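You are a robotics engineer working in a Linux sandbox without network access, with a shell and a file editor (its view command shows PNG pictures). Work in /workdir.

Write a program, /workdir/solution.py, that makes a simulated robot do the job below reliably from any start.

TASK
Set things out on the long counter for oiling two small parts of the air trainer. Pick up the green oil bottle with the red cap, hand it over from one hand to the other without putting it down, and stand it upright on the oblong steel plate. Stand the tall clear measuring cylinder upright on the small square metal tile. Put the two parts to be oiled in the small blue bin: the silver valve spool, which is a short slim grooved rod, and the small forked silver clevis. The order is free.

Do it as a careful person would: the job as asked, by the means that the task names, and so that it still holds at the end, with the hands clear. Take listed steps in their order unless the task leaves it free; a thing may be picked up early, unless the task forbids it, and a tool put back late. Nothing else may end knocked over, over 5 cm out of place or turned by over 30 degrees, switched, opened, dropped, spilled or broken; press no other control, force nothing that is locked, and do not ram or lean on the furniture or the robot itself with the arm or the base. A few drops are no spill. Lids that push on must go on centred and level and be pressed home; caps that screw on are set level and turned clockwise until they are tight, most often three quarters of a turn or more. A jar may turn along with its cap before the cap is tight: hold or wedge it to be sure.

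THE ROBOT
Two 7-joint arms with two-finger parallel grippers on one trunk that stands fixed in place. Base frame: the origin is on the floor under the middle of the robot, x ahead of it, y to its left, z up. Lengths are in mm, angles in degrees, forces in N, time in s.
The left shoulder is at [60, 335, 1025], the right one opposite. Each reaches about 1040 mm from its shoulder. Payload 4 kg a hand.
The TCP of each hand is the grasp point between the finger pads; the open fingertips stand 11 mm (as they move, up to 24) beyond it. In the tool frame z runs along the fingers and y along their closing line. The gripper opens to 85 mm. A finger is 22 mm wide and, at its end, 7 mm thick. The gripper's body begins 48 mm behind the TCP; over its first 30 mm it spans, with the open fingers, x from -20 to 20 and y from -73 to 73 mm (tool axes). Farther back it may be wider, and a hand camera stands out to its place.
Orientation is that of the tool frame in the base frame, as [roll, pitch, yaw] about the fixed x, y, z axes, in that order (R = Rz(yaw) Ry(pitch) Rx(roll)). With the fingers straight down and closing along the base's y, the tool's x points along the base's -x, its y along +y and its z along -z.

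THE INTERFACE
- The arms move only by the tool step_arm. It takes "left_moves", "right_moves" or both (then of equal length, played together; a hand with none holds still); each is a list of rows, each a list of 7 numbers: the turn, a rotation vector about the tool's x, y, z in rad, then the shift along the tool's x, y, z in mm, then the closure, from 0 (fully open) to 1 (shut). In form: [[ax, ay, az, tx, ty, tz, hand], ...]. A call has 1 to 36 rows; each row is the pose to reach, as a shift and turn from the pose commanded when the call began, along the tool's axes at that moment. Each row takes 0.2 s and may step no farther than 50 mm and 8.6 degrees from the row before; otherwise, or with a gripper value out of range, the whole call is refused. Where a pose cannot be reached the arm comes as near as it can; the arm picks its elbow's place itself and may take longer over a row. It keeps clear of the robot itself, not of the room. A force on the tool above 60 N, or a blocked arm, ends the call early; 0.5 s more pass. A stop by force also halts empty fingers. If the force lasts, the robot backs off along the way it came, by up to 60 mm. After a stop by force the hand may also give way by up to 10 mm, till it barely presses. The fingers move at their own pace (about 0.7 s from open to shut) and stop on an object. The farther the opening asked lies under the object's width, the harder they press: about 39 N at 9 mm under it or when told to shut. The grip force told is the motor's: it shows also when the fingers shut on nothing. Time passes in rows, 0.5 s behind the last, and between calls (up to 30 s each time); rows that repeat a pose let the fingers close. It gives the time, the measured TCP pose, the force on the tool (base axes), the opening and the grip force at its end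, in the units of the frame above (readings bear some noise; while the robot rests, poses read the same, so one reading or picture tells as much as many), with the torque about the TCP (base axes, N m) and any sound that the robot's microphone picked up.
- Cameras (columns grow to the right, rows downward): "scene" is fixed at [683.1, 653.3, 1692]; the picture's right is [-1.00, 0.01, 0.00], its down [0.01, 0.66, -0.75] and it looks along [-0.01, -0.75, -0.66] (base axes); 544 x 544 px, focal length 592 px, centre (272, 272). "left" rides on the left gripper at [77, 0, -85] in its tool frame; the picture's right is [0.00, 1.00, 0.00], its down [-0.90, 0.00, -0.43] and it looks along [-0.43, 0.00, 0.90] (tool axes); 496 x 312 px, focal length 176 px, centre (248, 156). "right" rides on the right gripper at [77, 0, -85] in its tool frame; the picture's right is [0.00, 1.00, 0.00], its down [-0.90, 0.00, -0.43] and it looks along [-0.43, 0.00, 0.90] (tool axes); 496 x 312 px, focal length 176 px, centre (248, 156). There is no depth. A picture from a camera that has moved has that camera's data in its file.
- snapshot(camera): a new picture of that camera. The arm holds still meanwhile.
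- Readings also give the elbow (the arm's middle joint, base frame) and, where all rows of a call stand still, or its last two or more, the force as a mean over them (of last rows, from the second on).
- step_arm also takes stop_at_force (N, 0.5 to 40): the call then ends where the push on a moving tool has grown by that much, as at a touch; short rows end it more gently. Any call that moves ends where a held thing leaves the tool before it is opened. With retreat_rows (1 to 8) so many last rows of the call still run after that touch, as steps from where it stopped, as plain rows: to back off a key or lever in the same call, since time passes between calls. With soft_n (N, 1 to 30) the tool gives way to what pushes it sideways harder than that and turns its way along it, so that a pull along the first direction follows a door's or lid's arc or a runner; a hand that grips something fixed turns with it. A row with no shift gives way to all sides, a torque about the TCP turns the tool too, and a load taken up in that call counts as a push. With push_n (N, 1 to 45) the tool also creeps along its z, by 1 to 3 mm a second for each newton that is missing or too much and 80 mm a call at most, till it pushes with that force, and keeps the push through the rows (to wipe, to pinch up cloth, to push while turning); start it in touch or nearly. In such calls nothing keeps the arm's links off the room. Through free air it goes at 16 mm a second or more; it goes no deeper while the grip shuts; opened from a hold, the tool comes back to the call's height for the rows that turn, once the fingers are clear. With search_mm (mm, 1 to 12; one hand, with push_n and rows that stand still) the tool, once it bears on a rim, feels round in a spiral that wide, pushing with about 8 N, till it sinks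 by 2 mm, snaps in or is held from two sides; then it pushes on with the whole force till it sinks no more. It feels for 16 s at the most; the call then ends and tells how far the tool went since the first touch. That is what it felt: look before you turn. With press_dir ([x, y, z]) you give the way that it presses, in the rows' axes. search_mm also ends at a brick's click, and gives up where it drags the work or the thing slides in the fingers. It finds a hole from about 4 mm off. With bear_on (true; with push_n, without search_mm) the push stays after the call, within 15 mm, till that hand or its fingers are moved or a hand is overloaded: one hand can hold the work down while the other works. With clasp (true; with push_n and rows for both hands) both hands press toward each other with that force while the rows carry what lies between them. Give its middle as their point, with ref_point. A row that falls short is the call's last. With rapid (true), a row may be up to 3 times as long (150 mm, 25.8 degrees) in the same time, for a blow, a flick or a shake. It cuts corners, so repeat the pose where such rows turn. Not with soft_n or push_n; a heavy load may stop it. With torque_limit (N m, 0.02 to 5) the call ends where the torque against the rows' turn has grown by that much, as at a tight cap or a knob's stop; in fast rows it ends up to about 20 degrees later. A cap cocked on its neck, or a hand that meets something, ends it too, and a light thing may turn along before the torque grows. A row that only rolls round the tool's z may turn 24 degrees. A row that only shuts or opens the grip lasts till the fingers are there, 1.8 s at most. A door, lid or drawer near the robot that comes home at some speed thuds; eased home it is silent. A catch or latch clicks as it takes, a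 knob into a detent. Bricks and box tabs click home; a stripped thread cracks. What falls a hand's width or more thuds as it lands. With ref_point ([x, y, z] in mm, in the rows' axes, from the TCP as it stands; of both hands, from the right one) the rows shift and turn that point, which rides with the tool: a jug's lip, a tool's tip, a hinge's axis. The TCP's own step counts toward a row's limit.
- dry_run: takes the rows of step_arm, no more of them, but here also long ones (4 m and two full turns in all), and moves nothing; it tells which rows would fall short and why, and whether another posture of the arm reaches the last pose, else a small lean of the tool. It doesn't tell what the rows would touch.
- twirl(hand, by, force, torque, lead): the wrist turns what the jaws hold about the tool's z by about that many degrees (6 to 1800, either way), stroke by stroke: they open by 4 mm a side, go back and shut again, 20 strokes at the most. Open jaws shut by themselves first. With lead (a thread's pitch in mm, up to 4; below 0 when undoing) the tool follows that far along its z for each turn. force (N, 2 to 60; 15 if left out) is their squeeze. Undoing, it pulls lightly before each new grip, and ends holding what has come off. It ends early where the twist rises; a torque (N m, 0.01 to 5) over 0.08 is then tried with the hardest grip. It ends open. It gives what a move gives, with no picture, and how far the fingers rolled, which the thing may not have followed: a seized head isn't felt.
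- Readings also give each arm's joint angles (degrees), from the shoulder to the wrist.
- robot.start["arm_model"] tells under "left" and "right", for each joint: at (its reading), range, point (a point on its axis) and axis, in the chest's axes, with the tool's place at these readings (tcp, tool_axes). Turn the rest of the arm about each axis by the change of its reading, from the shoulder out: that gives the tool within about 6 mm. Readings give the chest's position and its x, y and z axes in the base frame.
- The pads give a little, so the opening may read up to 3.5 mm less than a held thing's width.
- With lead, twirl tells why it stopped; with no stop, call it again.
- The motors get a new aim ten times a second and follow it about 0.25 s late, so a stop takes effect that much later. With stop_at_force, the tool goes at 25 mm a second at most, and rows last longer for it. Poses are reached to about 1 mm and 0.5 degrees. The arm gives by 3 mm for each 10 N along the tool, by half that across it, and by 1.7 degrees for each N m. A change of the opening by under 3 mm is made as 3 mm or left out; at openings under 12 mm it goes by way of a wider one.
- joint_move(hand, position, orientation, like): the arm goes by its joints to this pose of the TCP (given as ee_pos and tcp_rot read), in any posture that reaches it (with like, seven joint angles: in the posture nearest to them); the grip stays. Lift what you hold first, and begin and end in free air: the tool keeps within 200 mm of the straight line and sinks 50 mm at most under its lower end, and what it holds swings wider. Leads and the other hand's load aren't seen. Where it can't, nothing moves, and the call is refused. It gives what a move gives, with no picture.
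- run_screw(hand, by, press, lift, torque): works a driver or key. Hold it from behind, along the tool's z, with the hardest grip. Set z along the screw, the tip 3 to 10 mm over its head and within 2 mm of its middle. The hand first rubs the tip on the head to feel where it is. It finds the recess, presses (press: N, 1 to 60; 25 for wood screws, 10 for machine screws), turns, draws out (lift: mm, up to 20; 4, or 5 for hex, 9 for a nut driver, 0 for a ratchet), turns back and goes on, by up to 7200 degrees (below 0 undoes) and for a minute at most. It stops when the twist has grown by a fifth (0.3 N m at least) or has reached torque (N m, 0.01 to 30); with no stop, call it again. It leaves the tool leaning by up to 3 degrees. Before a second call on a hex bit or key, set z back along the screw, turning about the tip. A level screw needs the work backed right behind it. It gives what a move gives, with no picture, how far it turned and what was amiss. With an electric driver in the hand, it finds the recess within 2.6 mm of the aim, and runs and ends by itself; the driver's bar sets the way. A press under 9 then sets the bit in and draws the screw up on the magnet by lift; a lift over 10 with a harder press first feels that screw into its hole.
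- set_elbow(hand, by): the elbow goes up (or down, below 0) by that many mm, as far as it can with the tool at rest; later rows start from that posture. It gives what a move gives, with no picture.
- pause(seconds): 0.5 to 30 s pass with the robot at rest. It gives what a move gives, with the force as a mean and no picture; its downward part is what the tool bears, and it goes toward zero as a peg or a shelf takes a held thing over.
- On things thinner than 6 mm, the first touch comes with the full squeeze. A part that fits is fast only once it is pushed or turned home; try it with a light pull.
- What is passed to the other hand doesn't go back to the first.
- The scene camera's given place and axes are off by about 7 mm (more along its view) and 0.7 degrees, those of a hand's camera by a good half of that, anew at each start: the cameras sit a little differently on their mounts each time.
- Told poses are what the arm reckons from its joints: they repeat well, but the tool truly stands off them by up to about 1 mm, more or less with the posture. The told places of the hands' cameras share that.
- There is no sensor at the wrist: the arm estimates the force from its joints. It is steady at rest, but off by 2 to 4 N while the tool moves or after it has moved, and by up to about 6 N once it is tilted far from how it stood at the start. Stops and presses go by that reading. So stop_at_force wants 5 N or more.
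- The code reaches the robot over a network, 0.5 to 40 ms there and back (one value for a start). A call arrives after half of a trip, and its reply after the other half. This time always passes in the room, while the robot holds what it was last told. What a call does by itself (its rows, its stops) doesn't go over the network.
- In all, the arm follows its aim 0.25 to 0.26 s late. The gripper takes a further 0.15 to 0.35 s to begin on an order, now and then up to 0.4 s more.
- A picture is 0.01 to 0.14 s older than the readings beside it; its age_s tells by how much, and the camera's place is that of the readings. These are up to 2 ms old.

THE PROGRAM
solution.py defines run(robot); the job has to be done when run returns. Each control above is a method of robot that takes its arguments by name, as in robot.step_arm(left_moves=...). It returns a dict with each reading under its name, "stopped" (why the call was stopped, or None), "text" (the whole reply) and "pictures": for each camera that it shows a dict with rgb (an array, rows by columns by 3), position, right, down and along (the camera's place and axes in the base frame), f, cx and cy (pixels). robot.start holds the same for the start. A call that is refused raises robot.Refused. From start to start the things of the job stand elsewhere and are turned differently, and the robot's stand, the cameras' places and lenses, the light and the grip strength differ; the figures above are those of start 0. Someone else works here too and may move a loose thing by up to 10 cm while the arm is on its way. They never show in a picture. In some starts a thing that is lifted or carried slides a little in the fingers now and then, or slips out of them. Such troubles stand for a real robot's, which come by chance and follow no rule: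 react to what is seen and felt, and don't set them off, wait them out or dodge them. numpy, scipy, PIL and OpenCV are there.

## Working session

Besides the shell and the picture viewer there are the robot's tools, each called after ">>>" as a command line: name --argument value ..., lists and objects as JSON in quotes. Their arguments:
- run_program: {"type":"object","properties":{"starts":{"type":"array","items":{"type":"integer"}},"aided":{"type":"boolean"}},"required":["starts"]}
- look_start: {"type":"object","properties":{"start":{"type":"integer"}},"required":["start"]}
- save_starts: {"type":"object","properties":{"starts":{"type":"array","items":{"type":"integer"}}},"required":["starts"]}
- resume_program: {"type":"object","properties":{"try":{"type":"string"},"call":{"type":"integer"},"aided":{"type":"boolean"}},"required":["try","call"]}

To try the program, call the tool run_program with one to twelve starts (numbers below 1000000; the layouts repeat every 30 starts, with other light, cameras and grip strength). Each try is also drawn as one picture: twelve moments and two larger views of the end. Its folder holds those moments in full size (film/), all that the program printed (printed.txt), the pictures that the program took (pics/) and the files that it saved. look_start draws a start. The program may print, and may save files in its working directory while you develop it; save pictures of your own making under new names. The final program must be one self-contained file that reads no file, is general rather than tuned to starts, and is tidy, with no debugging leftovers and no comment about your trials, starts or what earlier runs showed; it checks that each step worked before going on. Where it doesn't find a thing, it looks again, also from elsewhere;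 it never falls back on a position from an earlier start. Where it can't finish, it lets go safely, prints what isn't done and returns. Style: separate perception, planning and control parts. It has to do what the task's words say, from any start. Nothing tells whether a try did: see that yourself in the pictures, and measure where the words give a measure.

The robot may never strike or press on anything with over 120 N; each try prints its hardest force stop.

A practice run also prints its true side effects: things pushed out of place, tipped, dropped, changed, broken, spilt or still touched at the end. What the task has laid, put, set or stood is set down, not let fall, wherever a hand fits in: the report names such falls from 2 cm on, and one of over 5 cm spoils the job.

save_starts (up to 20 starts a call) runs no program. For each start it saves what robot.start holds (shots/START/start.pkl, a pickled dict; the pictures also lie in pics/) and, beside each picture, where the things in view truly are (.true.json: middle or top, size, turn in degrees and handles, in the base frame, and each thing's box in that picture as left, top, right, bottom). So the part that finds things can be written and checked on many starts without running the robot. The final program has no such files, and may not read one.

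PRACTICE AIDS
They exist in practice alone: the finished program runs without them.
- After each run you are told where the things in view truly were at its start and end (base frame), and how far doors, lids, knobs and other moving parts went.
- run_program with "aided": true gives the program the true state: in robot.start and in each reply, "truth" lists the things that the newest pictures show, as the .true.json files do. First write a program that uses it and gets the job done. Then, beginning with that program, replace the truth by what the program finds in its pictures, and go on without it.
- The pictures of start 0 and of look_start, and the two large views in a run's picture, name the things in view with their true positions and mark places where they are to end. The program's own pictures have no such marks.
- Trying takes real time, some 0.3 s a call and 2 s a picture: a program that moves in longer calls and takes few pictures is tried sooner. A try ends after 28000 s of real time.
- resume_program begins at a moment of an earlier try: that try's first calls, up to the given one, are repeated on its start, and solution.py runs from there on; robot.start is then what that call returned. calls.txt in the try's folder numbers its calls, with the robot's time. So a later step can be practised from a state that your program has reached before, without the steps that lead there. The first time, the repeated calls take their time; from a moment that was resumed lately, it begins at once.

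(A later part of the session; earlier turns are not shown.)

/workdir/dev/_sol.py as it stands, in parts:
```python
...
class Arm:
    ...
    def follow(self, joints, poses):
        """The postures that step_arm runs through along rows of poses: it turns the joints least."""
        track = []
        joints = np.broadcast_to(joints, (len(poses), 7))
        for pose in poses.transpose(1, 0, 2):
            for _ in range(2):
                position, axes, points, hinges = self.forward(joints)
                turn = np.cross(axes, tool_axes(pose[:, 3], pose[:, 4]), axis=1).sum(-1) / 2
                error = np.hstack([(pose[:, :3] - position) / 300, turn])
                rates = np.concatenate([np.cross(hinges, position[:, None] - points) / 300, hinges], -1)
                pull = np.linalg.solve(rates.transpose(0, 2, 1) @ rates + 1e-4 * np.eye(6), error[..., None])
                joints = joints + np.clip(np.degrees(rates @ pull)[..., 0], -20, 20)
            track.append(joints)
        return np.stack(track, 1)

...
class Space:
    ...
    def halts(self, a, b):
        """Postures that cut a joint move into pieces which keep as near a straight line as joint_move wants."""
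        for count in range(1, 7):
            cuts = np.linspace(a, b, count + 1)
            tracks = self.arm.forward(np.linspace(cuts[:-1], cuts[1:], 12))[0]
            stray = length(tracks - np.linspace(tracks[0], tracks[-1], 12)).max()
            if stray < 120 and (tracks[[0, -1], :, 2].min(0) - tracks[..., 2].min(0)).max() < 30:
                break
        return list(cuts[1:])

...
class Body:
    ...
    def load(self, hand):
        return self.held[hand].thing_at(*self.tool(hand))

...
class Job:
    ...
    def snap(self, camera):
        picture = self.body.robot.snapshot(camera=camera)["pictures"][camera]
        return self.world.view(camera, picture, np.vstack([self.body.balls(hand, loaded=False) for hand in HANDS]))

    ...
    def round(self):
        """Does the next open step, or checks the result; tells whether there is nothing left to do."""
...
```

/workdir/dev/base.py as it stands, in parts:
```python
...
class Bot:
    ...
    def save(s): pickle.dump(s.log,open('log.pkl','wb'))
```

View /workdir/dev/handovers.png

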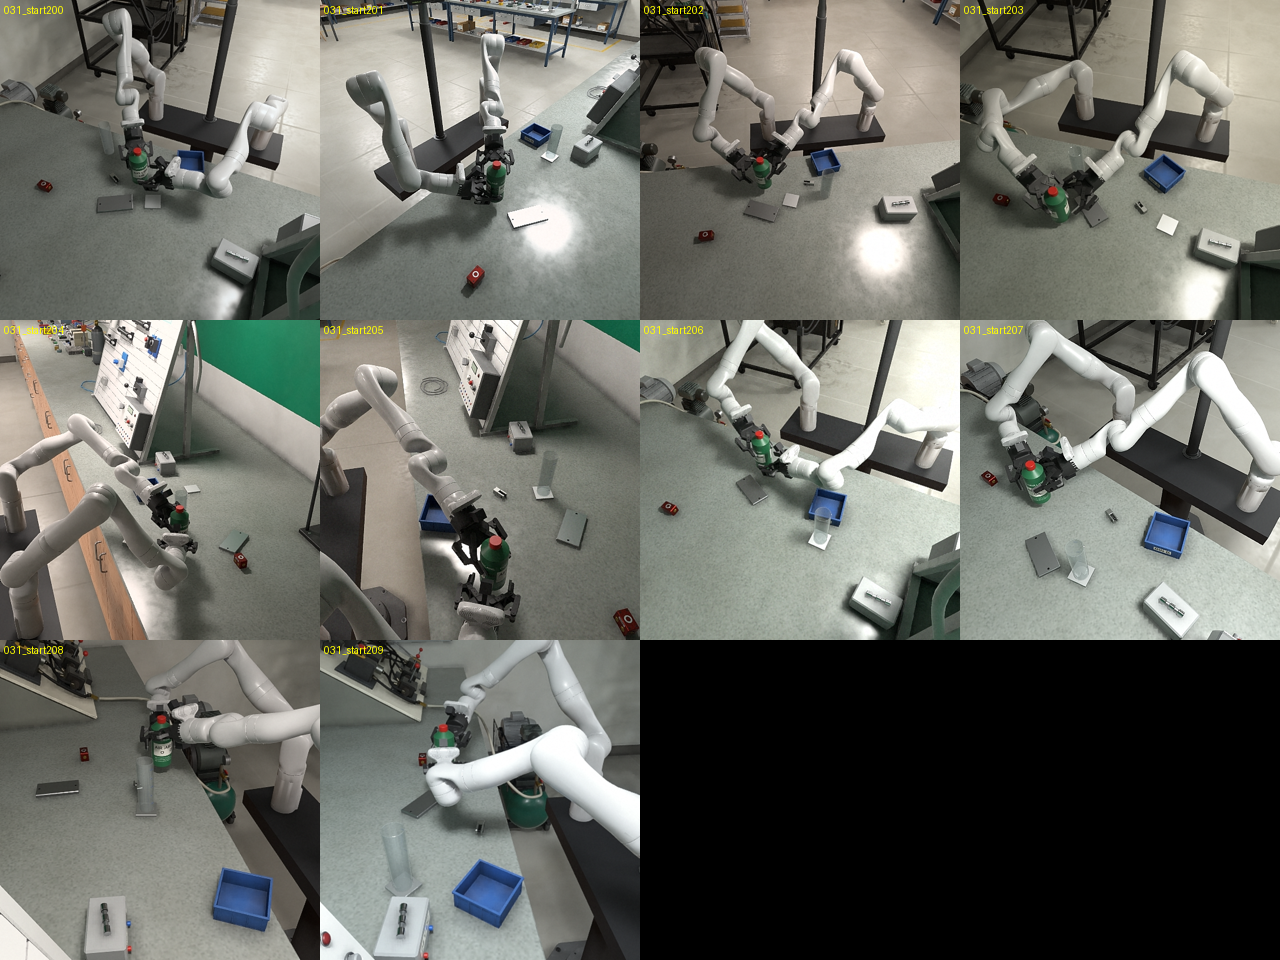

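>>> run_program --starts '[210,211,212,213,214,215,216,217,218,219]' --aided false

```text
start 210: the program ran to its end; ended at 548 s after 437 calls; force stops 0; side effects: none; picture: runs/032_start210/film.png
truly, at the start (base frame, mm): air tool oil can middle [477.0, -425.0, 985.0], turned 146.0 degrees; steel slide plate middle [858.0, -147.0, 906.0], turned -132.0 degrees; measuring cylinder middle [646.0, -442.0, 985.0], turned 151.0 degrees; polished metal tile middle [902.0, 62.0, 904.0], turned -130.0 degrees; valve spool middle [827.0, 270.0, 983.0], turned -90.0 degrees; bin blue top [473.0, 41.0, 903.0], turned 14.0 degrees; rod clevis middle [540.0, -170.0, 910.0], turned -34.0 degrees; parts bin middle [473.0, 41.0, 925.0], turned 14.0 degrees
truly, at the end (base frame, mm): air tool oil can middle [857.0, -147.0, 997.0], turned 54.0 degrees; steel slide plate middle [858.0, -147.0, 906.0], turned -132.0 degrees; measuring cylinder middle [902.0, 62.0, 994.0], turned -153.0 degrees; polished metal tile middle [902.0, 62.0, 904.0], turned -130.0 degrees; valve spool middle [448.0, 42.0, 911.0], turned -75.0 degrees; bin blue top [471.0, 45.0, 903.0], turned 15.0 degrees; rod clevis middle [489.0, 49.0, 913.0], turned -30.0 degrees; counter reset button middle [703.0, 420.0, 1108.0], slid to -0.0 (shut 0.0, open 5.0); relay box stop button middle [703.0, 475.0, 1108.0], slid to -0.0 (shut 0.0, open 5.0); relay box start button middle [703.0, 530.0, 1108.0], slid to -0.0 (shut 0.0, open 5.0); relay box power switch middle [709.0, 610.0, 1148.0], turned to 0.0 degrees (shut 0.0, open 90.0)
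truly, parts that move: counter reset button slides from 0 (shut) to 5 (open) mm: -0 at the start, -0 to -0 on the way, -0 at the end; relay box stop button slides from 0 (shut) to 5 (open) mm: -0 at the start, -0 to -0 on the way, -0 at the end; relay box start button slides from 0 (shut) to 5 (open) mm: -0 at the start, -0 to -0 on the way, -0 at the end; relay box power switch turns from 0 (shut) to 90 (open) degrees: 0 at the start, 0 to 0 on the way, 0 at the end; fourth cupboard right door turns from 0 (shut) to 100 (open) degrees: 0 at the start, 0 to 0 on the way, 0 at the end; fourth cupboard left door turns from 0 (shut) to 100 (open) degrees: 0 at the start, 0 to 0 on the way, 0 at the end
Planning anew: the left hand has no hold of the clevis.
Planning anew: the left hand has no hold of the spool.

start 211: the program ran to its end; ended at 493 s after 434 calls; force stops 0; side effects: none; picture: runs/032_start211/film.png
truly, at the start (base frame, mm): air tool oil can middle [774.0, -285.0, 985.0], turned -71.0 degrees; steel slide plate middle [883.0, -119.0, 906.0], turned 22.0 degrees; measuring cylinder middle [606.0, 44.0, 985.0], turned 35.0 degrees; polished metal tile middle [856.0, 67.0, 904.0], turned 80.0 degrees; valve spool middle [879.0, 320.0, 983.0], turned -90.0 degrees; bin blue top [719.0, 206.0, 903.0], turned -86.0 degrees; rod clevis middle [607.0, -262.0, 910.0], turned -138.0 degrees; parts bin middle [719.0, 206.0, 925.0], turned -86.0 degrees; counter reset button middle [703.0, 470.0, 1108.0], slid to -0.0 (shut 0.0, open 5.0)
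truly, at the end (base frame, mm): air tool oil can middle [883.0, -120.0, 997.0], turned -142.0 degrees; steel slide plate middle [883.0, -119.0, 906.0], turned 22.0 degrees; measuring cylinder middle [858.0, 68.0, 994.0], turned 27.0 degrees; polished metal tile middle [856.0, 67.0, 904.0], turned 80.0 degrees; valve spool middle [703.0, 204.0, 911.0], turned -87.0 degrees; bin blue top [719.0, 206.0, 903.0], turned -86.0 degrees; rod clevis middle [737.0, 202.0, 913.0], turned 138.0 degrees; counter reset button middle [703.0, 470.0, 1108.0], slid to -0.0 (shut 0.0, open 5.0); relay box stop button middle [703.0, 525.0, 1108.0], slid to -0.0 (shut 0.0, open 5.0); relay box start button middle [703.0, 580.0, 1108.0], slid to -0.0 (shut 0.0, open 5.0)
truly, parts that move: counter reset button slides from 0 (shut) to 5 (open) mm: -0 at the start, -0 to -0 on the way, -0 at the end; relay box stop button slides from 0 (shut) to 5 (open) mm: -0 at the start, -0 to -0 on the way, -0 at the end; relay box start button slides from 0 (shut) to 5 (open) mm: -0 at the start, -0 to -0 on the way, -0 at the end; relay box power switch turns from 0 (shut) to 90 (open) degrees: 0 at the start, 0 to 0 on the way, 0 at the end; fourth cupboard right door turns from 0 (shut) to 100 (open) degrees: 0 at the start, 0 to 0 on the way, 0 at the end; air trainer valve lever turns from -28 (shut) to 28 (open) degrees: -28 at the start, -28 to -28 on the way, -28 at the end
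Planning anew: the load has slid too far in the left hand.
Planning anew: the left hand has no hold of the clevis.
Planning anew: the left hand has no hold of the clevis.

start 212: the program ran to its end; ended at 385 s after 365 calls; force stops 0; side effects: none; picture: runs/032_start212/film.png
truly, at the start (base frame, mm): air tool oil can middle [857.0, -612.0, 985.0], turned 74.0 degrees; steel slide plate middle [945.0, -418.0, 906.0], turned 38.0 degrees; measuring cylinder middle [736.0, -249.0, 985.0], turned 36.0 degrees; polished metal tile middle [835.0, -234.0, 904.0], turned 58.0 degrees; valve spool middle [902.0, 270.0, 983.0], turned -90.0 degrees; bin blue top [649.0, 178.0, 903.0], turned 100.0 degrees; rod clevis middle [584.0, -104.0, 910.0], turned -122.0 degrees; parts bin middle [649.0, 178.0, 925.0], turned 100.0 degrees
truly, at the end (base frame, mm): air tool oil can middle [947.0, -419.0, 997.0], turned -31.0 degrees; steel slide plate middle [945.0, -418.0, 906.0], turned 38.0 degrees; measuring cylinder middle [836.0, -235.0, 994.0], turned 36.0 degrees; polished metal tile middle [835.0, -234.0, 904.0], turned 58.0 degrees; valve spool middle [638.0, 183.0, 911.0], turned -125.0 degrees; bin blue top [649.0, 178.0, 903.0], turned 100.0 degrees; rod clevis middle [662.0, 169.0, 913.0], turned -126.0 degrees
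truly, parts that move: counter reset button slides from 0 (shut) to 5 (open) mm: -0 at the start, -0 to -0 on the way, -0 at the end; shock absorber rod slides from 0 (shut) to 23 (open) mm: -0 at the start, -0 to -0 on the way, -0 at the end; relay box power switch turns from 0 (shut) to 90 (open) degrees: 0 at the start, 0 to 0 on the way, 0 at the end; air trainer valve lever turns from -28 (shut) to 28 (open) degrees: -28 at the start, -28 to -28 on the way, -28 at the end

start 213: the program ran to its end; ended at 338 s after 306 calls; force stops 0; side effects: none; picture: runs/032_start213/film.png
truly, at the start (base frame, mm): air tool oil can middle [494.0, -510.0, 985.0], turned 101.0 degrees; steel slide plate middle [736.0, -282.0, 906.0], turned -66.0 degrees; measuring cylinder middle [694.0, -413.0, 985.0], turned 49.0 degrees; polished metal tile middle [871.0, -58.0, 904.0], turned -85.0 degrees; valve spool middle [780.0, 189.0, 983.0], turned -90.0 degrees; bin blue top [592.0, 115.0, 903.0], turned 20.0 degrees; rod clevis middle [543.0, -280.0, 910.0], turned -36.0 degrees; parts bin middle [592.0, 115.0, 925.0], turned 20.0 degrees
truly, at the end (base frame, mm): air tool oil can middle [736.0, -282.0, 997.0], turned 16.0 degrees; steel slide plate middle [736.0, -282.0, 906.0], turned -66.0 degrees; measuring cylinder middle [872.0, -57.0, 994.0], turned 52.0 degrees; polished metal tile middle [871.0, -58.0, 904.0], turned -85.0 degrees; valve spool middle [555.0, 101.0, 911.0], turned -70.0 degrees; bin blue top [592.0, 115.0, 903.0], turned 20.0 degrees; rod clevis middle [608.0, 115.0, 913.0], turned -25.0 degrees; counter reset button middle [703.0, 470.0, 1108.0], slid to -0.0 (shut 0.0, open 5.0); relay box stop button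 middle [703.0, 525.0, 1108.0], slid to -0.0 (shut 0.0, open 5.0); relay box start button middle [703.0, 580.0, 1108.0], slid to -0.0 (shut 0.0, open 5.0)
truly, parts that move: counter reset button slides from 0 (shut) to 5 (open) mm: -0 at the start, -0 to -0 on the way, -0 at the end; relay box stop button slides from 0 (shut) to 5 (open) mm: -0 at the start, -0 to -0 on the way, -0 at the end; relay box start button slides from 0 (shut) to 5 (open) mm: -0 at the start, -0 to -0 on the way, -0 at the end; air motor lever turns from -28 (shut) to 28 (open) degrees: 0 at the start, 0 to 0 on the way, 0 at the end; fourth cupboard right door turns from 0 (shut) to 100 (open) degrees: 0 at the start, 0 to 0 on the way, 0 at the end

start 214: the program ran to its end; ended at 349 s after 298 calls; force stops 0; side effects: none; picture: runs/032_start214/film.png
truly, at the start (base frame, mm): air tool oil can middle [563.0, -516.0, 985.0], turned 12.0 degrees; steel slide plate middle [765.0, -349.0, 906.0], turned 123.0 degrees; measuring cylinder middle [508.0, -18.0, 985.0], turned 150.0 degrees; polished metal tile middle [880.0, -7.0, 904.0], turned -112.0 degrees; valve spool middle [860.0, 320.0, 983.0], turned -90.0 degrees; bin blue top [639.0, 173.0, 903.0], turned 126.0 degrees; rod clevis middle [775.0, 78.0, 910.0], turned -100.0 degrees; parts bin middle [639.0, 173.0, 925.0], turned 126.0 degrees
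truly, at the end (base frame, mm): air tool oil can middle [766.0, -349.0, 997.0], turned 22.0 degrees; steel slide plate middle [765.0, -349.0, 906.0], turned 122.0 degrees; measuring cylinder middle [881.0, -7.0, 994.0], turned 143.0 degrees; polished metal tile middle [880.0, -7.0, 904.0], turned -112.0 degrees; valve spool middle [635.0, 173.0, 911.0], turned -99.0 degrees; bin blue top [639.0, 173.0, 903.0], turned 126.0 degrees; rod clevis middle [654.0, 170.0, 913.0], turned -98.0 degrees; counter reset button middle [703.0, 470.0, 1108.0], slid to -0.0 (shut 0.0, open 5.0); relay box stop button middle [703.0, 525.0, 1108.0], slid to -0.0 (shut 0.0, open 5.0); relay box start button middle [703.0, 580.0, 1108.0], slid to -0.0 (shut 0.0, open 5.0)
truly, parts that move: counter reset button slides from 0 (shut) to 5 (open) mm: -0 at the start, -0 to -0 on the way, -0 at the end; relay box stop button slides from 0 (shut) to 5 (open) mm: -0 at the start, -0 to -0 on the way, -0 at the end; relay box start button slides from 0 (shut) to 5 (open) mm: -0 at the start, -0 to -0 on the way, -0 at the end; relay box power switch turns from 0 (shut) to 90 (open) degrees: 0 at the start, 0 to 0 on the way, 0 at the end; air trainer valve lever turns from -28 (shut) to 28 (open) degrees: -28 at the start, -28 to -28 on the way, -28 at the end

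start 215: the program ran to its end; ended at 323 s after 314 calls; force stops 0; side effects: none; picture: runs/032_start215/film.png
truly, at the start (base frame, mm): air tool oil can middle [481.0, -211.0, 985.0], turned 128.0 degrees; steel slide plate middle [821.0, -142.0, 906.0], turned -23.0 degrees; measuring cylinder middle [640.0, -366.0, 985.0], turned 56.0 degrees; polished metal tile middle [832.0, 184.0, 904.0], turned -128.0 degrees; valve spool middle [832.0, 370.0, 983.0], turned -90.0 degrees; bin blue top [620.0, 130.0, 903.0], turned 175.0 degrees; rod clevis middle [463.0, 76.0, 910.0], turned -169.0 degrees; parts bin middle [620.0, 130.0, 925.0], turned 175.0 degrees
truly, at the end (base frame, mm): air tool oil can middle [825.0, -142.0, 997.0], turned 61.0 degrees; steel slide plate middle [821.0, -142.0, 906.0], turned -23.0 degrees; measuring cylinder middle [833.0, 187.0, 994.0], turned 73.0 degrees; polished metal tile middle [832.0, 184.0, 904.0], turned -128.0 degrees; valve spool middle [606.0, 152.0, 911.0], turned -141.0 degrees; bin blue top [620.0, 130.0, 903.0], turned 175.0 degrees; rod clevis middle [632.0, 118.0, 913.0], turned -140.0 degrees; counter reset button middle [703.0, 520.0, 1108.0], slid to -0.0 (shut 0.0, open 5.0); relay box stop button middle [703.0, 575.0, 1108.0], slid to -0.0 (shut 0.0, open 5.0); relay box start button middle [703.0, 630.0, 1108.0], slid to -0.0 (shut 0.0, open 5.0)
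truly, parts that move: counter reset button slides from 0 (shut) to 5 (open) mm: -0 at the start, -0 to -0 on the way, -0 at the end; relay box stop button slides from 0 (shut) to 5 (open) mm: -0 at the start, -0 to -0 on the way, -0 at the end; relay box start button slides from 0 (shut) to 5 (open) mm: -0 at the start, -0 to -0 on the way, -0 at the end

start 216: the program ran to its end; ended at 317 s after 329 calls; force stops 0; side effects: none; picture: runs/032_start216/film.png
truly, at the start (base frame, mm): air tool oil can middle [545.0, -572.0, 985.0], turned -22.0 degrees; steel slide plate middle [701.0, -252.0, 906.0], turned 170.0 degrees; measuring cylinder middle [475.0, -455.0, 985.0], turned 160.0 degrees; polished metal tile middle [867.0, -40.0, 904.0], turned -99.0 degrees; valve spool middle [780.0, 217.0, 983.0], turned -90.0 degrees; bin blue top [499.0, -129.0, 903.0], turned 101.0 degrees; rod clevis middle [468.0, -7.0, 910.0], turned -74.0 degrees; parts bin middle [499.0, -129.0, 925.0], turned 101.0 degrees; power supply box middle [776.0, 218.0, 937.0], turned -98.0 degrees
truly, at the end (base frame, mm): air tool oil can middle [701.0, -252.0, 997.0], turned -20.0 degrees; steel slide plate middle [701.0, -252.0, 906.0], turned 170.0 degrees; measuring cylinder middle [867.0, -40.0, 994.0], turned -178.0 degrees; polished metal tile middle [867.0, -40.0, 904.0], turned -99.0 degrees; valve spool middle [474.0, -136.0, 911.0], turned -79.0 degrees; bin blue top [499.0, -129.0, 903.0], turned 101.0 degrees; rod clevis middle [514.0, -131.0, 913.0], turned -34.0 degrees; counter reset button middle [703.0, 470.0, 1108.0], slid to -0.0 (shut 0.0, open 5.0); relay box stop button middle [703.0, 525.0, 1108.0], slid to -0.0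 (shut 0.0, open 5.0); relay box start button middle [703.0, 580.0, 1108.0], slid to -0.0 (shut 0.0, open 5.0)
truly, parts that move: counter reset button slides from 0 (shut) to 5 (open) mm: -0 at the start, -0 to -0 on the way, -0 at the end; relay box stop button slides from 0 (shut) to 5 (open) mm: -0 at the start, -0 to -0 on the way, -0 at the end; relay box start button slides from 0 (shut) to 5 (open) mm: -0 at the start, -0 to -0 on the way, -0 at the end; air motor lever turns from -28 (shut) to 28 (open) degrees: 0 at the start, 0 to 0 on the way, 0 at the end; fourth cupboard right door turns from 0 (shut) to 100 (open) degrees: 0 at the start, 0 to 0 on the way, 0 at the end

start 217: the program ran to its end; ended at 402 s after 381 calls; force stops 0; side effects: none; picture: runs/032_start217/film.png
truly, at the start (base frame, mm): air tool oil can middle [710.0, -389.0, 985.0], turned 22.0 degrees; steel slide plate middle [699.0, -172.0, 906.0], turned 85.0 degrees; measuring cylinder middle [452.0, -401.0, 985.0], turned 15.0 degrees; polished metal tile middle [599.0, -185.0, 904.0], turned -87.0 degrees; valve spool middle [670.0, 320.0, 983.0], turned -90.0 degrees; bin blue top [476.0, -3.0, 903.0], turned -99.0 degrees; rod clevis middle [563.0, 104.0, 910.0], turned 53.0 degrees; parts bin middle [476.0, -3.0, 925.0], turned -99.0 degrees; power supply box middle [666.0, 321.0, 937.0], turned -98.0 degrees
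truly, at the end (base frame, mm): air tool oil can middle [699.0, -172.0, 997.0], turned -156.0 degrees; steel slide plate middle [699.0, -172.0, 906.0], turned 85.0 degrees; measuring cylinder middle [597.0, -185.0, 994.0], turned 48.0 degrees; polished metal tile middle [599.0, -185.0, 904.0], turned -87.0 degrees; valve spool middle [468.0, 9.0, 911.0], turned -144.0 degrees; bin blue top [476.0, -3.0, 903.0], turned -99.0 degrees; rod clevis middle [488.0, -21.0, 913.0], turned 35.0 degrees; counter reset button middle [703.0, 470.0, 1108.0], slid to -0.0 (shut 0.0, open 5.0); relay box stop button middle [703.0, 525.0, 1108.0], slid to -0.0 (shut 0.0, open 5.0); relay box start button middle [703.0, 580.0, 1108.0], slid to -0.0 (shut 0.0, open 5.0); power supply box middle [666.0, 321.0, 937.0], turned -98.0 degrees; valve body middle [670.0, -480.0, 917.0], turned -90.0 degrees
truly, parts that move: counter reset button slides from 0 (shut) to 5 (open) mm: -0 at the start, -0 to -0 on the way, -0 at the end; relay box stop button slides from 0 (shut) to 5 (open) mm: -0 at the start, -0 to -0 on the way, -0 at the end; relay box start button slides from 0 (shut) to 5 (open) mm: -0 at the start, -0 to -0 on the way, -0 at the end
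Planning anew: the load has slid too far in the right hand.
Planning anew: the load has slid too far in the right hand.
Planning anew: the clevis isn't where it was.

start 218: the program ran to its end; ended at 339 s after 328 calls; force stops 0; side effects: none; picture: runs/032_start218/film.png
truly, at the start (base frame, mm): air tool oil can middle [516.0, -622.0, 985.0], turned 129.0 degrees; steel slide plate middle [829.0, -177.0, 906.0], turned -115.0 degrees; measuring cylinder middle [720.0, -420.0, 985.0], turned 112.0 degrees; polished metal tile middle [685.0, -150.0, 904.0], turned 104.0 degrees; valve spool middle [830.0, 203.0, 983.0], turned -90.0 degrees; bin blue top [536.0, -64.0, 903.0], turned 87.0 degrees; rod clevis middle [758.0, -34.0, 910.0], turned -57.0 degrees; parts bin middle [536.0, -64.0, 925.0], turned 87.0 degrees
truly, at the end (base frame, mm): air tool oil can middle [829.0, -175.0, 997.0], turned -58.0 degrees; steel slide plate middle [829.0, -177.0, 906.0], turned -115.0 degrees; measuring cylinder middle [685.0, -148.0, 994.0], turned 137.0 degrees; polished metal tile middle [685.0, -150.0, 904.0], turned 104.0 degrees; valve spool middle [530.0, -61.0, 911.0], turned -139.0 degrees; bin blue top [536.0, -64.0, 903.0], turned 87.0 degrees; rod clevis middle [546.0, -76.0, 913.0], turned -138.0 degrees; counter reset button middle [753.0, 420.0, 1108.0], slid to -0.0 (shut 0.0, open 5.0); relay box stop button middle [753.0, 475.0, 1108.0], slid to -0.0 (shut 0.0, open 5.0); relay box start button middle [753.0, 530.0, 1108.0], slid to -0.0 (shut 0.0, open 5.0)
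truly, parts that move: counter reset button slides from 0 (shut) to 5 (open) mm: -0 at the start, -0 to -0 on the way, -0 at the end; relay box stop button slides from 0 (shut) to 5 (open) mm: -0 at the start, -0 to -0 on the way, -0 at the end; relay box start button slides from 0 (shut) to 5 (open) mm: -0 at the start, -0 to -0 on the way, -0 at the end; fifth cupboard left door turns from 0 (shut) to 100 (open) degrees: 0 at the start, 0 to 0 on the way, 0 at the end; relay box power switch turns from 0 (shut) to 90 (open) degrees: 0 at the start, 0 to 0 on the way, 0 at the end

start 219: the program ran to its end; ended at 460 s after 336 calls; force stops 0; side effects: airoil tipped; picture: runs/032_start219/film.png
truly, at the start (base frame, mm): air tool oil can middle [633.0, -407.0, 985.0], turned 45.0 degrees; steel slide plate middle [897.0, -154.0, 906.0], turned 149.0 degrees; measuring cylinder middle [503.0, -158.0, 985.0], turned 126.0 degrees; polished metal tile middle [636.0, -3.0, 904.0], turned -132.0 degrees; valve spool middle [707.0, 320.0, 983.0], turned -90.0 degrees; bin blue top [572.0, 153.0, 903.0], turned -96.0 degrees; rod clevis middle [540.0, -27.0, 910.0], turned 20.0 degrees; parts bin middle [572.0, 153.0, 925.0], turned -96.0 degrees; power supply box middle [703.0, 320.0, 937.0], turned -98.0 degrees
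truly, at the end (base frame, mm): air tool oil can middle [995.0, -22.0, 934.0], turned -35.0 degrees; steel slide plate middle [897.0, -154.0, 906.0], turned 149.0 degrees; measuring cylinder middle [636.0, -3.0, 994.0], turned 144.0 degrees; polished metal tile middle [636.0, -3.0, 904.0], turned -132.0 degrees; valve spool middle [567.0, 127.0, 911.0], turned -7.0 degrees; bin blue top [572.0, 153.0, 903.0], turned -96.0 degrees; rod clevis middle [577.0, 165.0, 913.0], turned 39.0 degrees; counter reset button middle [703.0, 470.0, 1108.0], slid to -0.0 (shut 0.0, open 5.0); relay box stop button middle [703.0, 525.0, 1108.0], slid to -0.0 (shut 0.0, open 5.0); relay box start button middle [703.0, 580.0, 1108.0], slid to -0.0 (shut 0.0, open 5.0); parts bin middle [572.0, 153.0, 925.0], turned -96.0 degrees
truly, parts that move: counter reset button slides from 0 (shut) to 5 (open) mm: -0 at the start, -0 to -0 on the way, -0 at the end; relay box stop button slides from 0 (shut) to 5 (open) mm: -0 at the start, -0 to -0 on the way, -0 at the end; relay box start button slides from 0 (shut) to 5 (open) mm: -0 at the start, -0 to -0 on the way, -0 at the end; fourth cupboard left door turns from 0 (shut) to 100 (open) degrees: 0 at the start, 0 to 0 on the way, 0 at the end
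Not done: the bottle isn't known to be set out on or in the plate.
```

View /workdir/runs/032_start219/film.png

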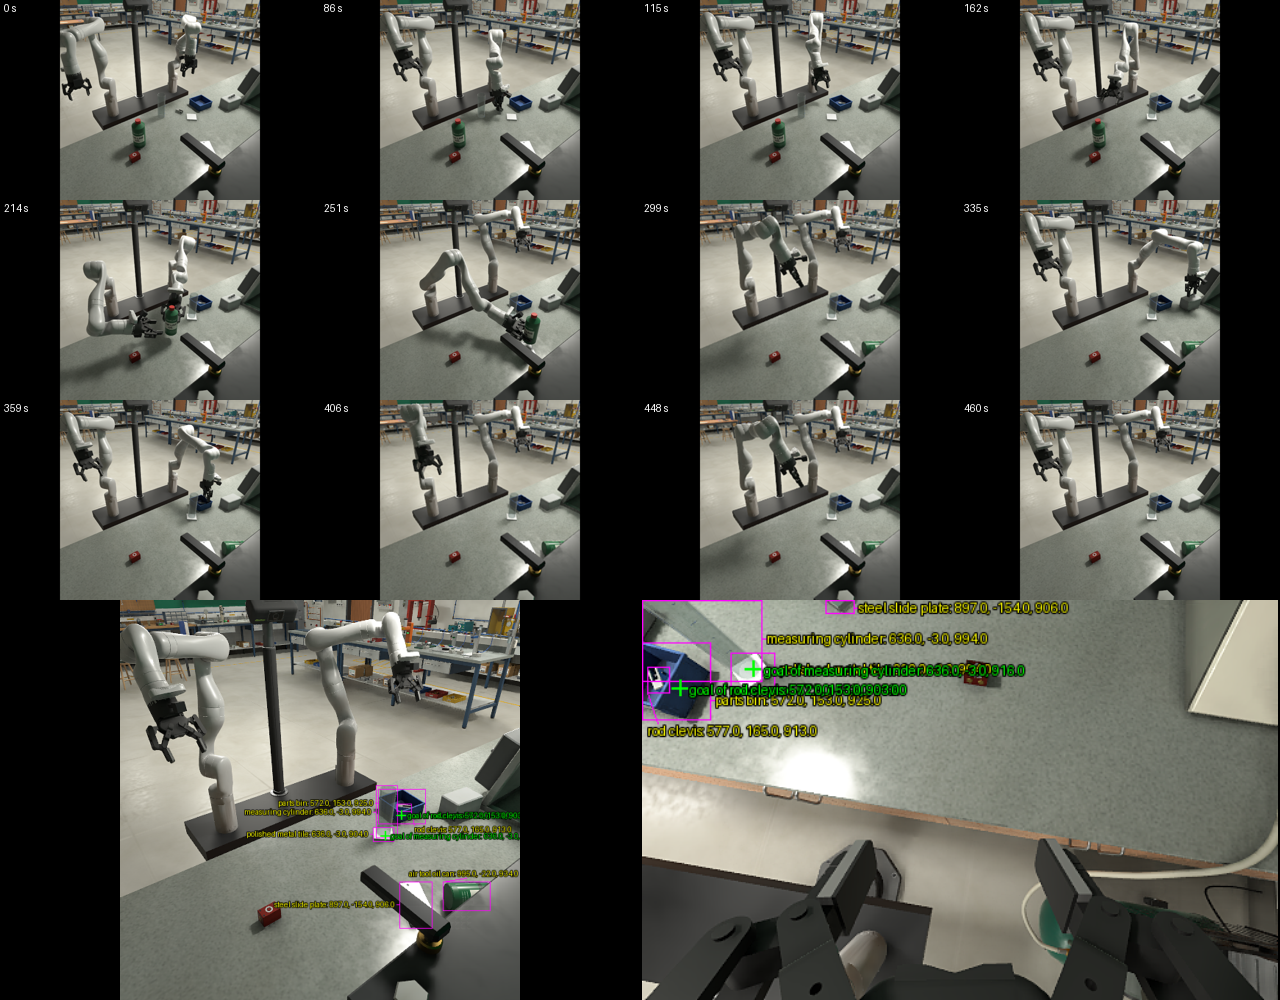

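```bash
cd /workdir/runs/032_start219; awk '{printf "%s:%s:%s ", $1,$2,$4}' calls.txt | sed 's/snapshot/S/g; s/step_arm/step/g; s/joint_move/JM/g' | fold -w 200; echo; ls pics | grep scene.png | tr '\n' ' '
```

```text
1:9.6:JM 2:9.6:S 3:11.5:JM 4:11.5:S 5:15.0:JM 6:15.0:S 7:18.4:JM 8:18.5:S 9:27.0:JM 10:27.0:S 11:29.2:JM 12:29.3:S 13:32.9:JM 14:32.9:S 15:36.1:JM 16:36.1:S 17:36.1:S 18:67.8:step 19:73.3:JM 20:73.3:S
 21:73.4:S 22:73.4:S 23:76.2:JM 24:76.2:S 25:76.2:S 26:76.3:S 27:79.7:step 28:79.7:S 29:79.7:S 30:79.7:S 31:82.2:step 32:83.7:step 33:85.5:step 34:86.3:step 35:86.4:S 36:86.4:S 37:86.4:S 38:90.8:step 
39:90.8:S 40:90.9:S 41:90.9:S 42:92.1:step 43:92.1:S 44:92.1:S 45:92.1:S 46:93.9:step 47:93.9:S 48:93.9:S 49:93.9:S 50:95.1:step 51:95.1:S 52:95.2:S 53:95.2:S 54:96.4:step 55:96.4:S 56:96.5:S 57:96.5:
S 58:97.7:step 59:97.7:S 60:97.7:S 61:97.7:S 62:98.9:step 63:99.0:S 64:99.0:S 65:99.0:S 66:100.9:step 67:101.0:S 68:101.0:S 69:101.0:S 70:105.4:step 71:106.9:step 72:108.8:step 73:108.8:S 74:108.9:S 7
5:108.9:S 76:112.7:step 77:114.8:JM 78:114.8:S 79:114.8:S 80:114.8:S 81:119.4:JM 82:119.4:S 83:119.4:S 84:119.5:S 85:123.2:step 86:123.2:S 87:123.3:S 88:123.3:S 89:126.5:step 90:128.2:step 91:129.8:st
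ep 92:131.1:step 93:131.1:S 94:131.1:S 95:131.1:S 96:134.9:step 97:134.9:S 98:135.0:S 99:135.0:S 100:138.4:step 101:138.5:S 102:138.5:S 103:138.5:S 104:141.1:step 105:141.1:S 106:141.2:S 107:141.2:S 1
08:143.2:step 109:143.2:S 110:143.3:S 111:143.3:S 112:146.2:step 113:149.9:step 114:151.6:step 115:153.7:step 116:153.7:S 117:153.7:S 118:153.7:S 119:156.8:step 120:159.2:JM 121:159.2:S 122:159.2:S 12
3:159.2:S 124:162.4:JM 125:162.4:S 126:162.4:S 127:162.4:S 128:165.8:JM 129:165.8:S 130:165.8:S 131:165.8:S 132:169.3:step 133:169.3:S 134:169.3:S 135:169.3:S 136:172.3:step 137:174.3:step 138:175.9:s
tep 139:177.6:step 140:178.9:step 141:179.4:S 142:179.5:S 143:179.5:S 144:183.0:step 145:183.0:S 146:183.1:S 147:183.1:S 148:186.4:step 149:186.4:S 150:186.4:S 151:186.5:S 152:189.5:step 153:189.5:S 1
54:189.6:S 155:189.6:S 156:195.6:JM 157:195.6:S 158:195.6:S 159:195.6:S 160:201.0:JM 161:201.0:S 162:201.0:S 163:201.0:S 164:206.5:JM 165:206.5:S 166:206.5:S 167:206.5:S 168:210.5:JM 169:210.5:S 170:2
10.5:S 171:210.5:S 172:214.4:JM 173:214.4:S 174:214.4:S 175:214.5:S 176:219.9:step 177:219.9:S 178:219.9:S 179:219.9:S 180:223.1:step 181:224.6:step 182:226.3:step 183:227.8:step 184:229.9:step 185:22
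9.9:S 186:229.9:S 187:230.0:S 188:235.2:JM 189:237.8:JM 190:237.9:S 191:237.9:S 192:237.9:S 193:243.1:step 194:243.1:S 195:243.1:S 196:243.1:S 197:247.2:step 198:247.2:S 199:247.3:S 200:247.3:S 201:25
0.9:step 202:250.9:S 203:250.9:S 204:250.9:S 205:253.9:step 206:253.9:S 207:254.0:S 208:254.0:S 209:258.4:step 210:262.7:step 211:265.2:step 212:267.3:step 213:267.3:S 214:267.3:S 215:267.3:S 216:272.
9:JM 217:276.6:JM 218:281.8:JM 219:281.8:S 220:283.7:JM 221:283.7:S 222:287.2:JM 223:287.2:S 224:290.6:JM 225:290.6:S 226:293.7:JM 227:293.7:S 228:295.9:JM 229:295.9:S 230:299.5:JM 231:299.5:S 232:302
.6:JM 233:302.7:S 234:302.7:S 235:314.7:JM 236:314.7:S 237:314.7:S 238:314.7:S 239:318.8:JM 240:318.8:S 241:318.8:S 242:318.8:S 243:322.4:JM 244:322.4:S 245:322.5:S 246:322.5:S 247:327.1:step 248:327.
1:S 249:327.1:S 250:327.1:S 251:331.1:step 252:332.6:step 253:334.3:step 254:335.2:step 255:335.2:S 256:335.2:S 257:335.2:S 258:341.9:step 259:341.9:S 260:341.9:S 261:341.9:S 262:345.2:step 263:345.2:
S 264:345.2:S 265:345.2:S 266:348.2:step 267:348.2:S 268:348.2:S 269:348.2:S 270:351.6:step 271:351.6:S 272:351.6:S 273:351.6:S 274:355.4:step 275:355.4:S 276:355.5:S 277:355.5:S 278:358.8:step 279:35
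8.8:S 280:358.8:S 281:358.8:S 282:362.9:step 283:362.9:S 284:362.9:S 285:362.9:S 286:369.0:step 287:370.6:step 288:372.5:step 289:372.5:S 290:372.5:S 291:372.5:S 292:383.6:JM 293:383.6:S 294:383.7:S 2
95:383.7:S 296:389.0:step 297:394.1:JM 298:394.1:S 299:395.9:JM 300:395.9:S 301:399.4:JM 302:399.4:S 303:402.8:JM 304:402.8:S 305:405.9:JM 306:405.9:S 307:408.1:JM 308:408.1:S 309:411.7:JM 310:411.7:S
 311:414.9:JM 312:414.9:S 313:414.9:S 314:422.7:S 315:422.7:S 316:422.7:S 317:430.5:JM 318:430.5:S 319:432.2:JM 320:432.2:S 321:435.8:JM 322:435.8:S 323:439.2:JM 324:439.2:S 325:442.3:JM 326:442.3:S 3
27:444.4:JM 328:444.4:S 329:448.1:JM 330:448.1:S 331:451.2:JM 332:451.2:S 333:451.2:S 334:459.9:S 335:459.9:S 336:459.9:S 
000_scene.png 021_scene.png 026_scene.png 030_scene.png 034_scene.png 042_scene.png 046_scene.png 050_scene.png 054_scene.png 058_scene.png 062_scene.png 066_scene.png 070_scene.png 074_scene.png 081_scene.png 087_scene.png 091_scene.png 095_scene.png 103_scene.png 107_scene.png 111_scene.png 115_scene.png 119_scene.png 127_scene.png 132_scene.png 136_scene.png 140_scene.png 144_scene.png 153_scene.png 157_scene.png 161_scene.png 165_scene.png 169_scene.png 173_scene.png 177_scene.png 181_scene.png 185_scene.png 189_scene.png 197_scene.png 202_scene.png 206_scene.png 210_scene.png 214_scene.png 218_scene.png 225_scene.png 248_scene.png 250_scene.png 254_scene.png 258_scene.png 262_scene.png 269_scene.png 273_scene.png 277_scene.png 281_scene.png 285_scene.png 289_scene.png 293_scene.png 297_scene.png 303_scene.png 307_scene.png 328_scene.png 329_scene.png 349_scene.png 350_scene.png 
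```

```bash
cd /workdir/dev; cat > strip.py <<'E'
import sys
from PIL import Image, ImageDraw
r=sys.argv[1]; ns=[int(a) for a in sys.argv[3:]]; cam=sys.argv[2]
off={'left':1,'right':2}[cam]
rows=[]
for n in ns:
    a=Image.open(f'/workdir/runs/{r}/pics/{n:03d}_scene.png').convert('RGB').resize((312,312))
    b=Image.open(f'/workdir/runs/{r}/pics/{n+off:03d}_{cam}.png').convert('RGB')
    t=Image.new('RGB',(312+496,312)); t.paste(a,(0,0)); t.paste(b,(312,0)); ImageDraw.Draw(t).text((4,4),str(n),fill=(255,255,0)); rows.append(t)
out=Image.new('RGB',(2*808,312*((len(rows)+1)//2)))
for i,t in enumerate(rows): out.paste(t,(808*(i%2),312*(i//2)))
out.save('/workdir/dev/strip.png')
E
python3 strip.py 032_start219 right 189 197 202 206 210 214 218 225
```

```text
(no output)
```

View /workdir/dev/strip.png

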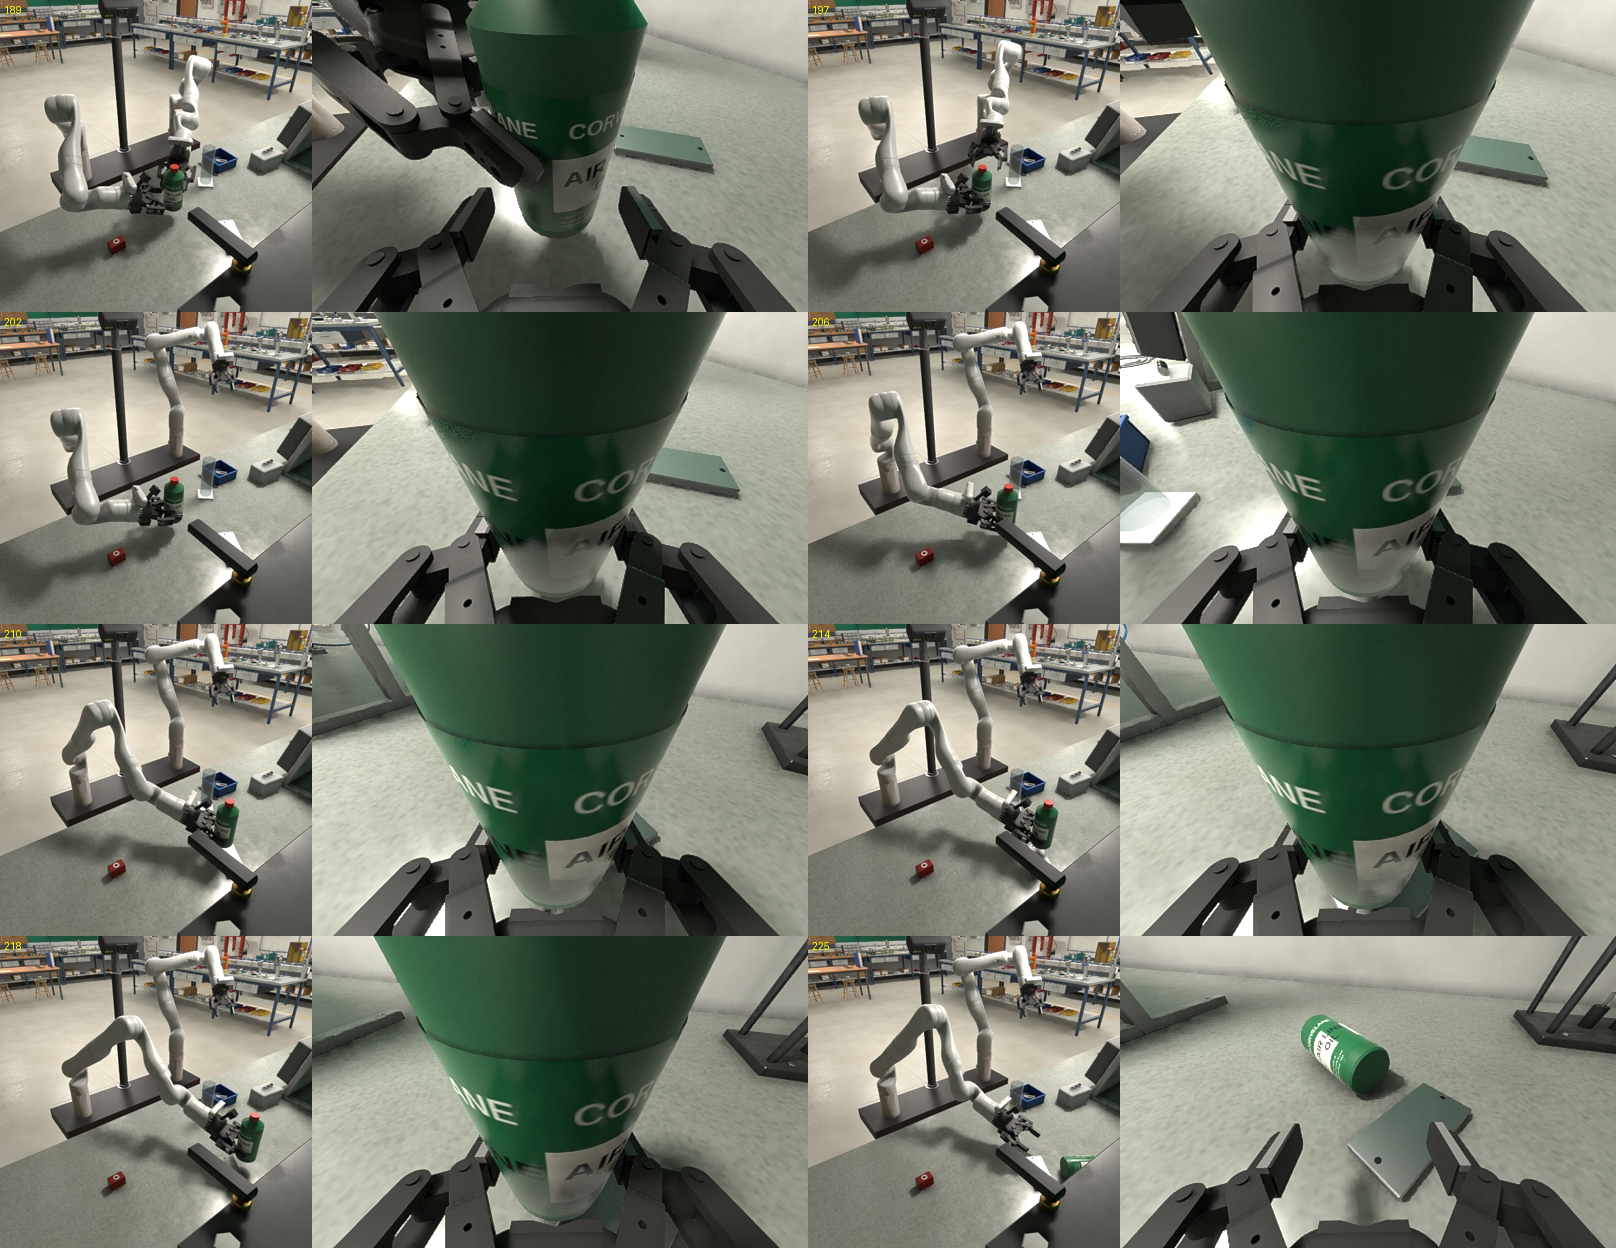

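```bash
cd /workdir/dev; python3 - <<'E'
import json, numpy as np
r='/workdir/runs/032_start219/pics'
for n in (199,204,208,212,216,220,227):
    c=json.load(open(f'{r}/{n:03d}_right.json')); R,D,A=(np.array(c[k]) for k in('right','down','along'))
    x=-0.90*D-0.43*A; z=-0.43*D+0.90*A
    print(n,(np.array(c['position'])-77*x+85*z).round(),z.round(2))
E
cat parts/90_truth.py; cat build.py; cat ed.py
```

```text
199 [ 698. -241.  984.] [ 0.23  0.92 -0.3 ]
204 [ 698. -241.  984.] [ 0.23  0.92 -0.3 ]
208 [ 783. -205.  986.] [ 0.63  0.71 -0.31]
212 [ 847. -146.  985.] [ 0.82  0.48 -0.31]
216 [ 872. -123.  985.] [ 0.87  0.38 -0.31]
220 [902. -95. 985.] [ 0.91  0.25 -0.3 ]
227 [ 824. -117.  973.] [ 0.91  0.26 -0.31]


# ---- development only: logs the calls and compares what the program believes with the truth
import pickle, sys, time, traceback, copy
np.set_printoptions(precision=1, suppress=True, linewidth=200)
NAMES={'air tool oil can':'bottle','steel slide plate':'plate','measuring cylinder':'cylinder','polished metal tile':'tile','valve spool':'spool','rod clevis':'clevis','parts bin':'bin','power supply box':'supply','valve body':'valve'}
TRUTH={}
RESUME={}
LOG=[]
LOOKS=[]
class Proxy:
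    def __init__(s,r): s.r=r; s.start={**RESUME.get('start',{}),**r.start}; s.Refused=r.Refused; s.note(r.start); LOG.append(('start',{},s.start,dict(TRUTH)))
    def note(s,rep):
        for t in rep.get('truth',[]):
            if t['name'] in NAMES and 'centre' in t: TRUTH[NAMES[t['name']]]={**t,'call':len(LOG)}
            if t['name']=='bin blue' and TRUTH.get('bin',{}).get('call')!=len(LOG): TRUTH['bin']={'centre':[t['top'][0],t['top'][1],t['top'][2]+22],'yaw':t['yaw'],'tilt':0,'call':len(LOG)}
    def __getattr__(s,n):
        def f(**k):
            try: rep=getattr(s.r,n)(**k)
            except s.Refused as e:
                print('  after',len(LOG)-1,n,'REFUSED',str(e)[:90],np.array(k.get('position',0)),np.array(k.get('like',0))); raise
            s.note(rep)
            LOG.append((n,k,{a:b for a,b in rep.items() if a not in('truth',)},dict(TRUTH)))
            if rep['stopped'] and 'as much as' not in rep['stopped']: print('  call',len(LOG)-1,n,rep['stopped'][:90])
            return rep
        return f
def plain(t): return (t.name,np.array(t.centre),np.array(t.axis),t.on_end)
_look=Job.look; _transfer=Job.transfer; _find=World.find; SAID={}
def compare(job,things):
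    for n,t in things.items():
        T=TRUTH.get(n)
        if T and len(LOG)-T['call']<=3:
            d=t.centre-np.array(T['centre'])
            if n not in BYSTANDERS and length(d)>6 and length(d-SAID.get(n,0))>3: print('  call',len(LOG)-1,'WRONG',n,d,'tilt',T['tilt']); SAID[n]=d
def look(s,*a):
    before={n:plain(t) for n,t in s.world.things.items()}; hb={h:(g.name,g.width,g.centre,g.axis,g.up) for h,g in s.body.held.items() if g}; old=dict(s.body.held)
    r=_look(s,*a)
    LOOKS.append(dict(call=len(LOG),before=before,held=hb,after={n:plain(t) for n,t in s.world.things.items()},held_after={h:(g.name,g.width,g.centre,g.axis,g.up) for h,g in s.body.held.items() if g},fits={},mounts=s.world.mounts))
    for n,t in s.world.things.items():
        if n in before and length(t.centre-before[n][1])>9: print('  call',len(LOG)-1,'moved',n,t.centre-before[n][1])
    for h,g in s.body.held.items():
        if g and length(g.centre-old[h].centre)>5: print('  call',len(LOG)-1,'slid',g.name,'to %.0f'%g.height)
    compare(s,{**s.world.things,**{g.name:s.body.load(h) for h,g in s.body.held.items() if g and g.name in PROFILES}})
    return r
def transfer(s,c):
    print(len(LOG)-1,c.grip.name,c.hand[0],'%.0f'%c.score,'aside' if c.aside else ''); return _transfer(s,c)
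def find(s,names,views):
    _find(s,names,views)
    for n in names:
        if n not in s.things: print('  NOT FOUND',n)
        elif n in TRUTH and length(s.things[n].centre-TRUTH[n]['centre'])>7: print('  find WRONG',n,s.things[n].centre-TRUTH[n]['centre'])
Job.look=look; Job.transfer=transfer; World.find=find
_do=Job.do
def do(s):
    if RESUME:
        s.laid=set(RESUME['laid']); s.keeper=RESUME['keeper']; s.world.mounts={k:np.array(v) for k,v in RESUME['mounts'].items()}
        s.world.things={n:Thing(n,np.array(c),np.array(a)) for n,(c,a) in RESUME['things'].items()}; s.body.closure={h:1-s.body.opening(h)/85 for h in HANDS}
        exec(RESUME['code'],{**globals(),'s':s})
    try: _do(s)
    except Exception: traceback.print_exc(file=sys.stdout); raise
Job.do=do
_run=run
def run(robot):
    t=time.process_time()
    try: _run(Proxy(robot))
    finally: pickle.dump(LOG,open('log.pkl','wb')); pickle.dump(LOOKS,open('looks.pkl','wb')); print('calls',len(LOG),'looks',len(LOOKS),'cpu %.0f'%(time.process_time()-t))
import sys,glob
def source(extra=()):
    fs=sorted(glob.glob('/workdir/dev/parts/[0-8]*.py'))+['/workdir/dev/parts/'+e for e in extra]
    return ''.join(open(f).read() for f in fs).rstrip('\n')+'\n'
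def module(extra=()):
    import types
    open('/workdir/dev/_sol.py','w').write(source(extra))
    import importlib,_sol; return importlib.reload(_sol)
if __name__=='__main__':
    open('/workdir/solution.py','w').write(source(sys.argv[1:]))
def edit(p,*pairs):
    p='/workdir/dev/parts/'+p if not p.startswith('/') else p
    s=open(p).read()
    for a,b in pairs:
        assert s.count(a)==1,(p,s.count(a),a); s=s.replace(a,b)
    open(p,'w').write(s)
```

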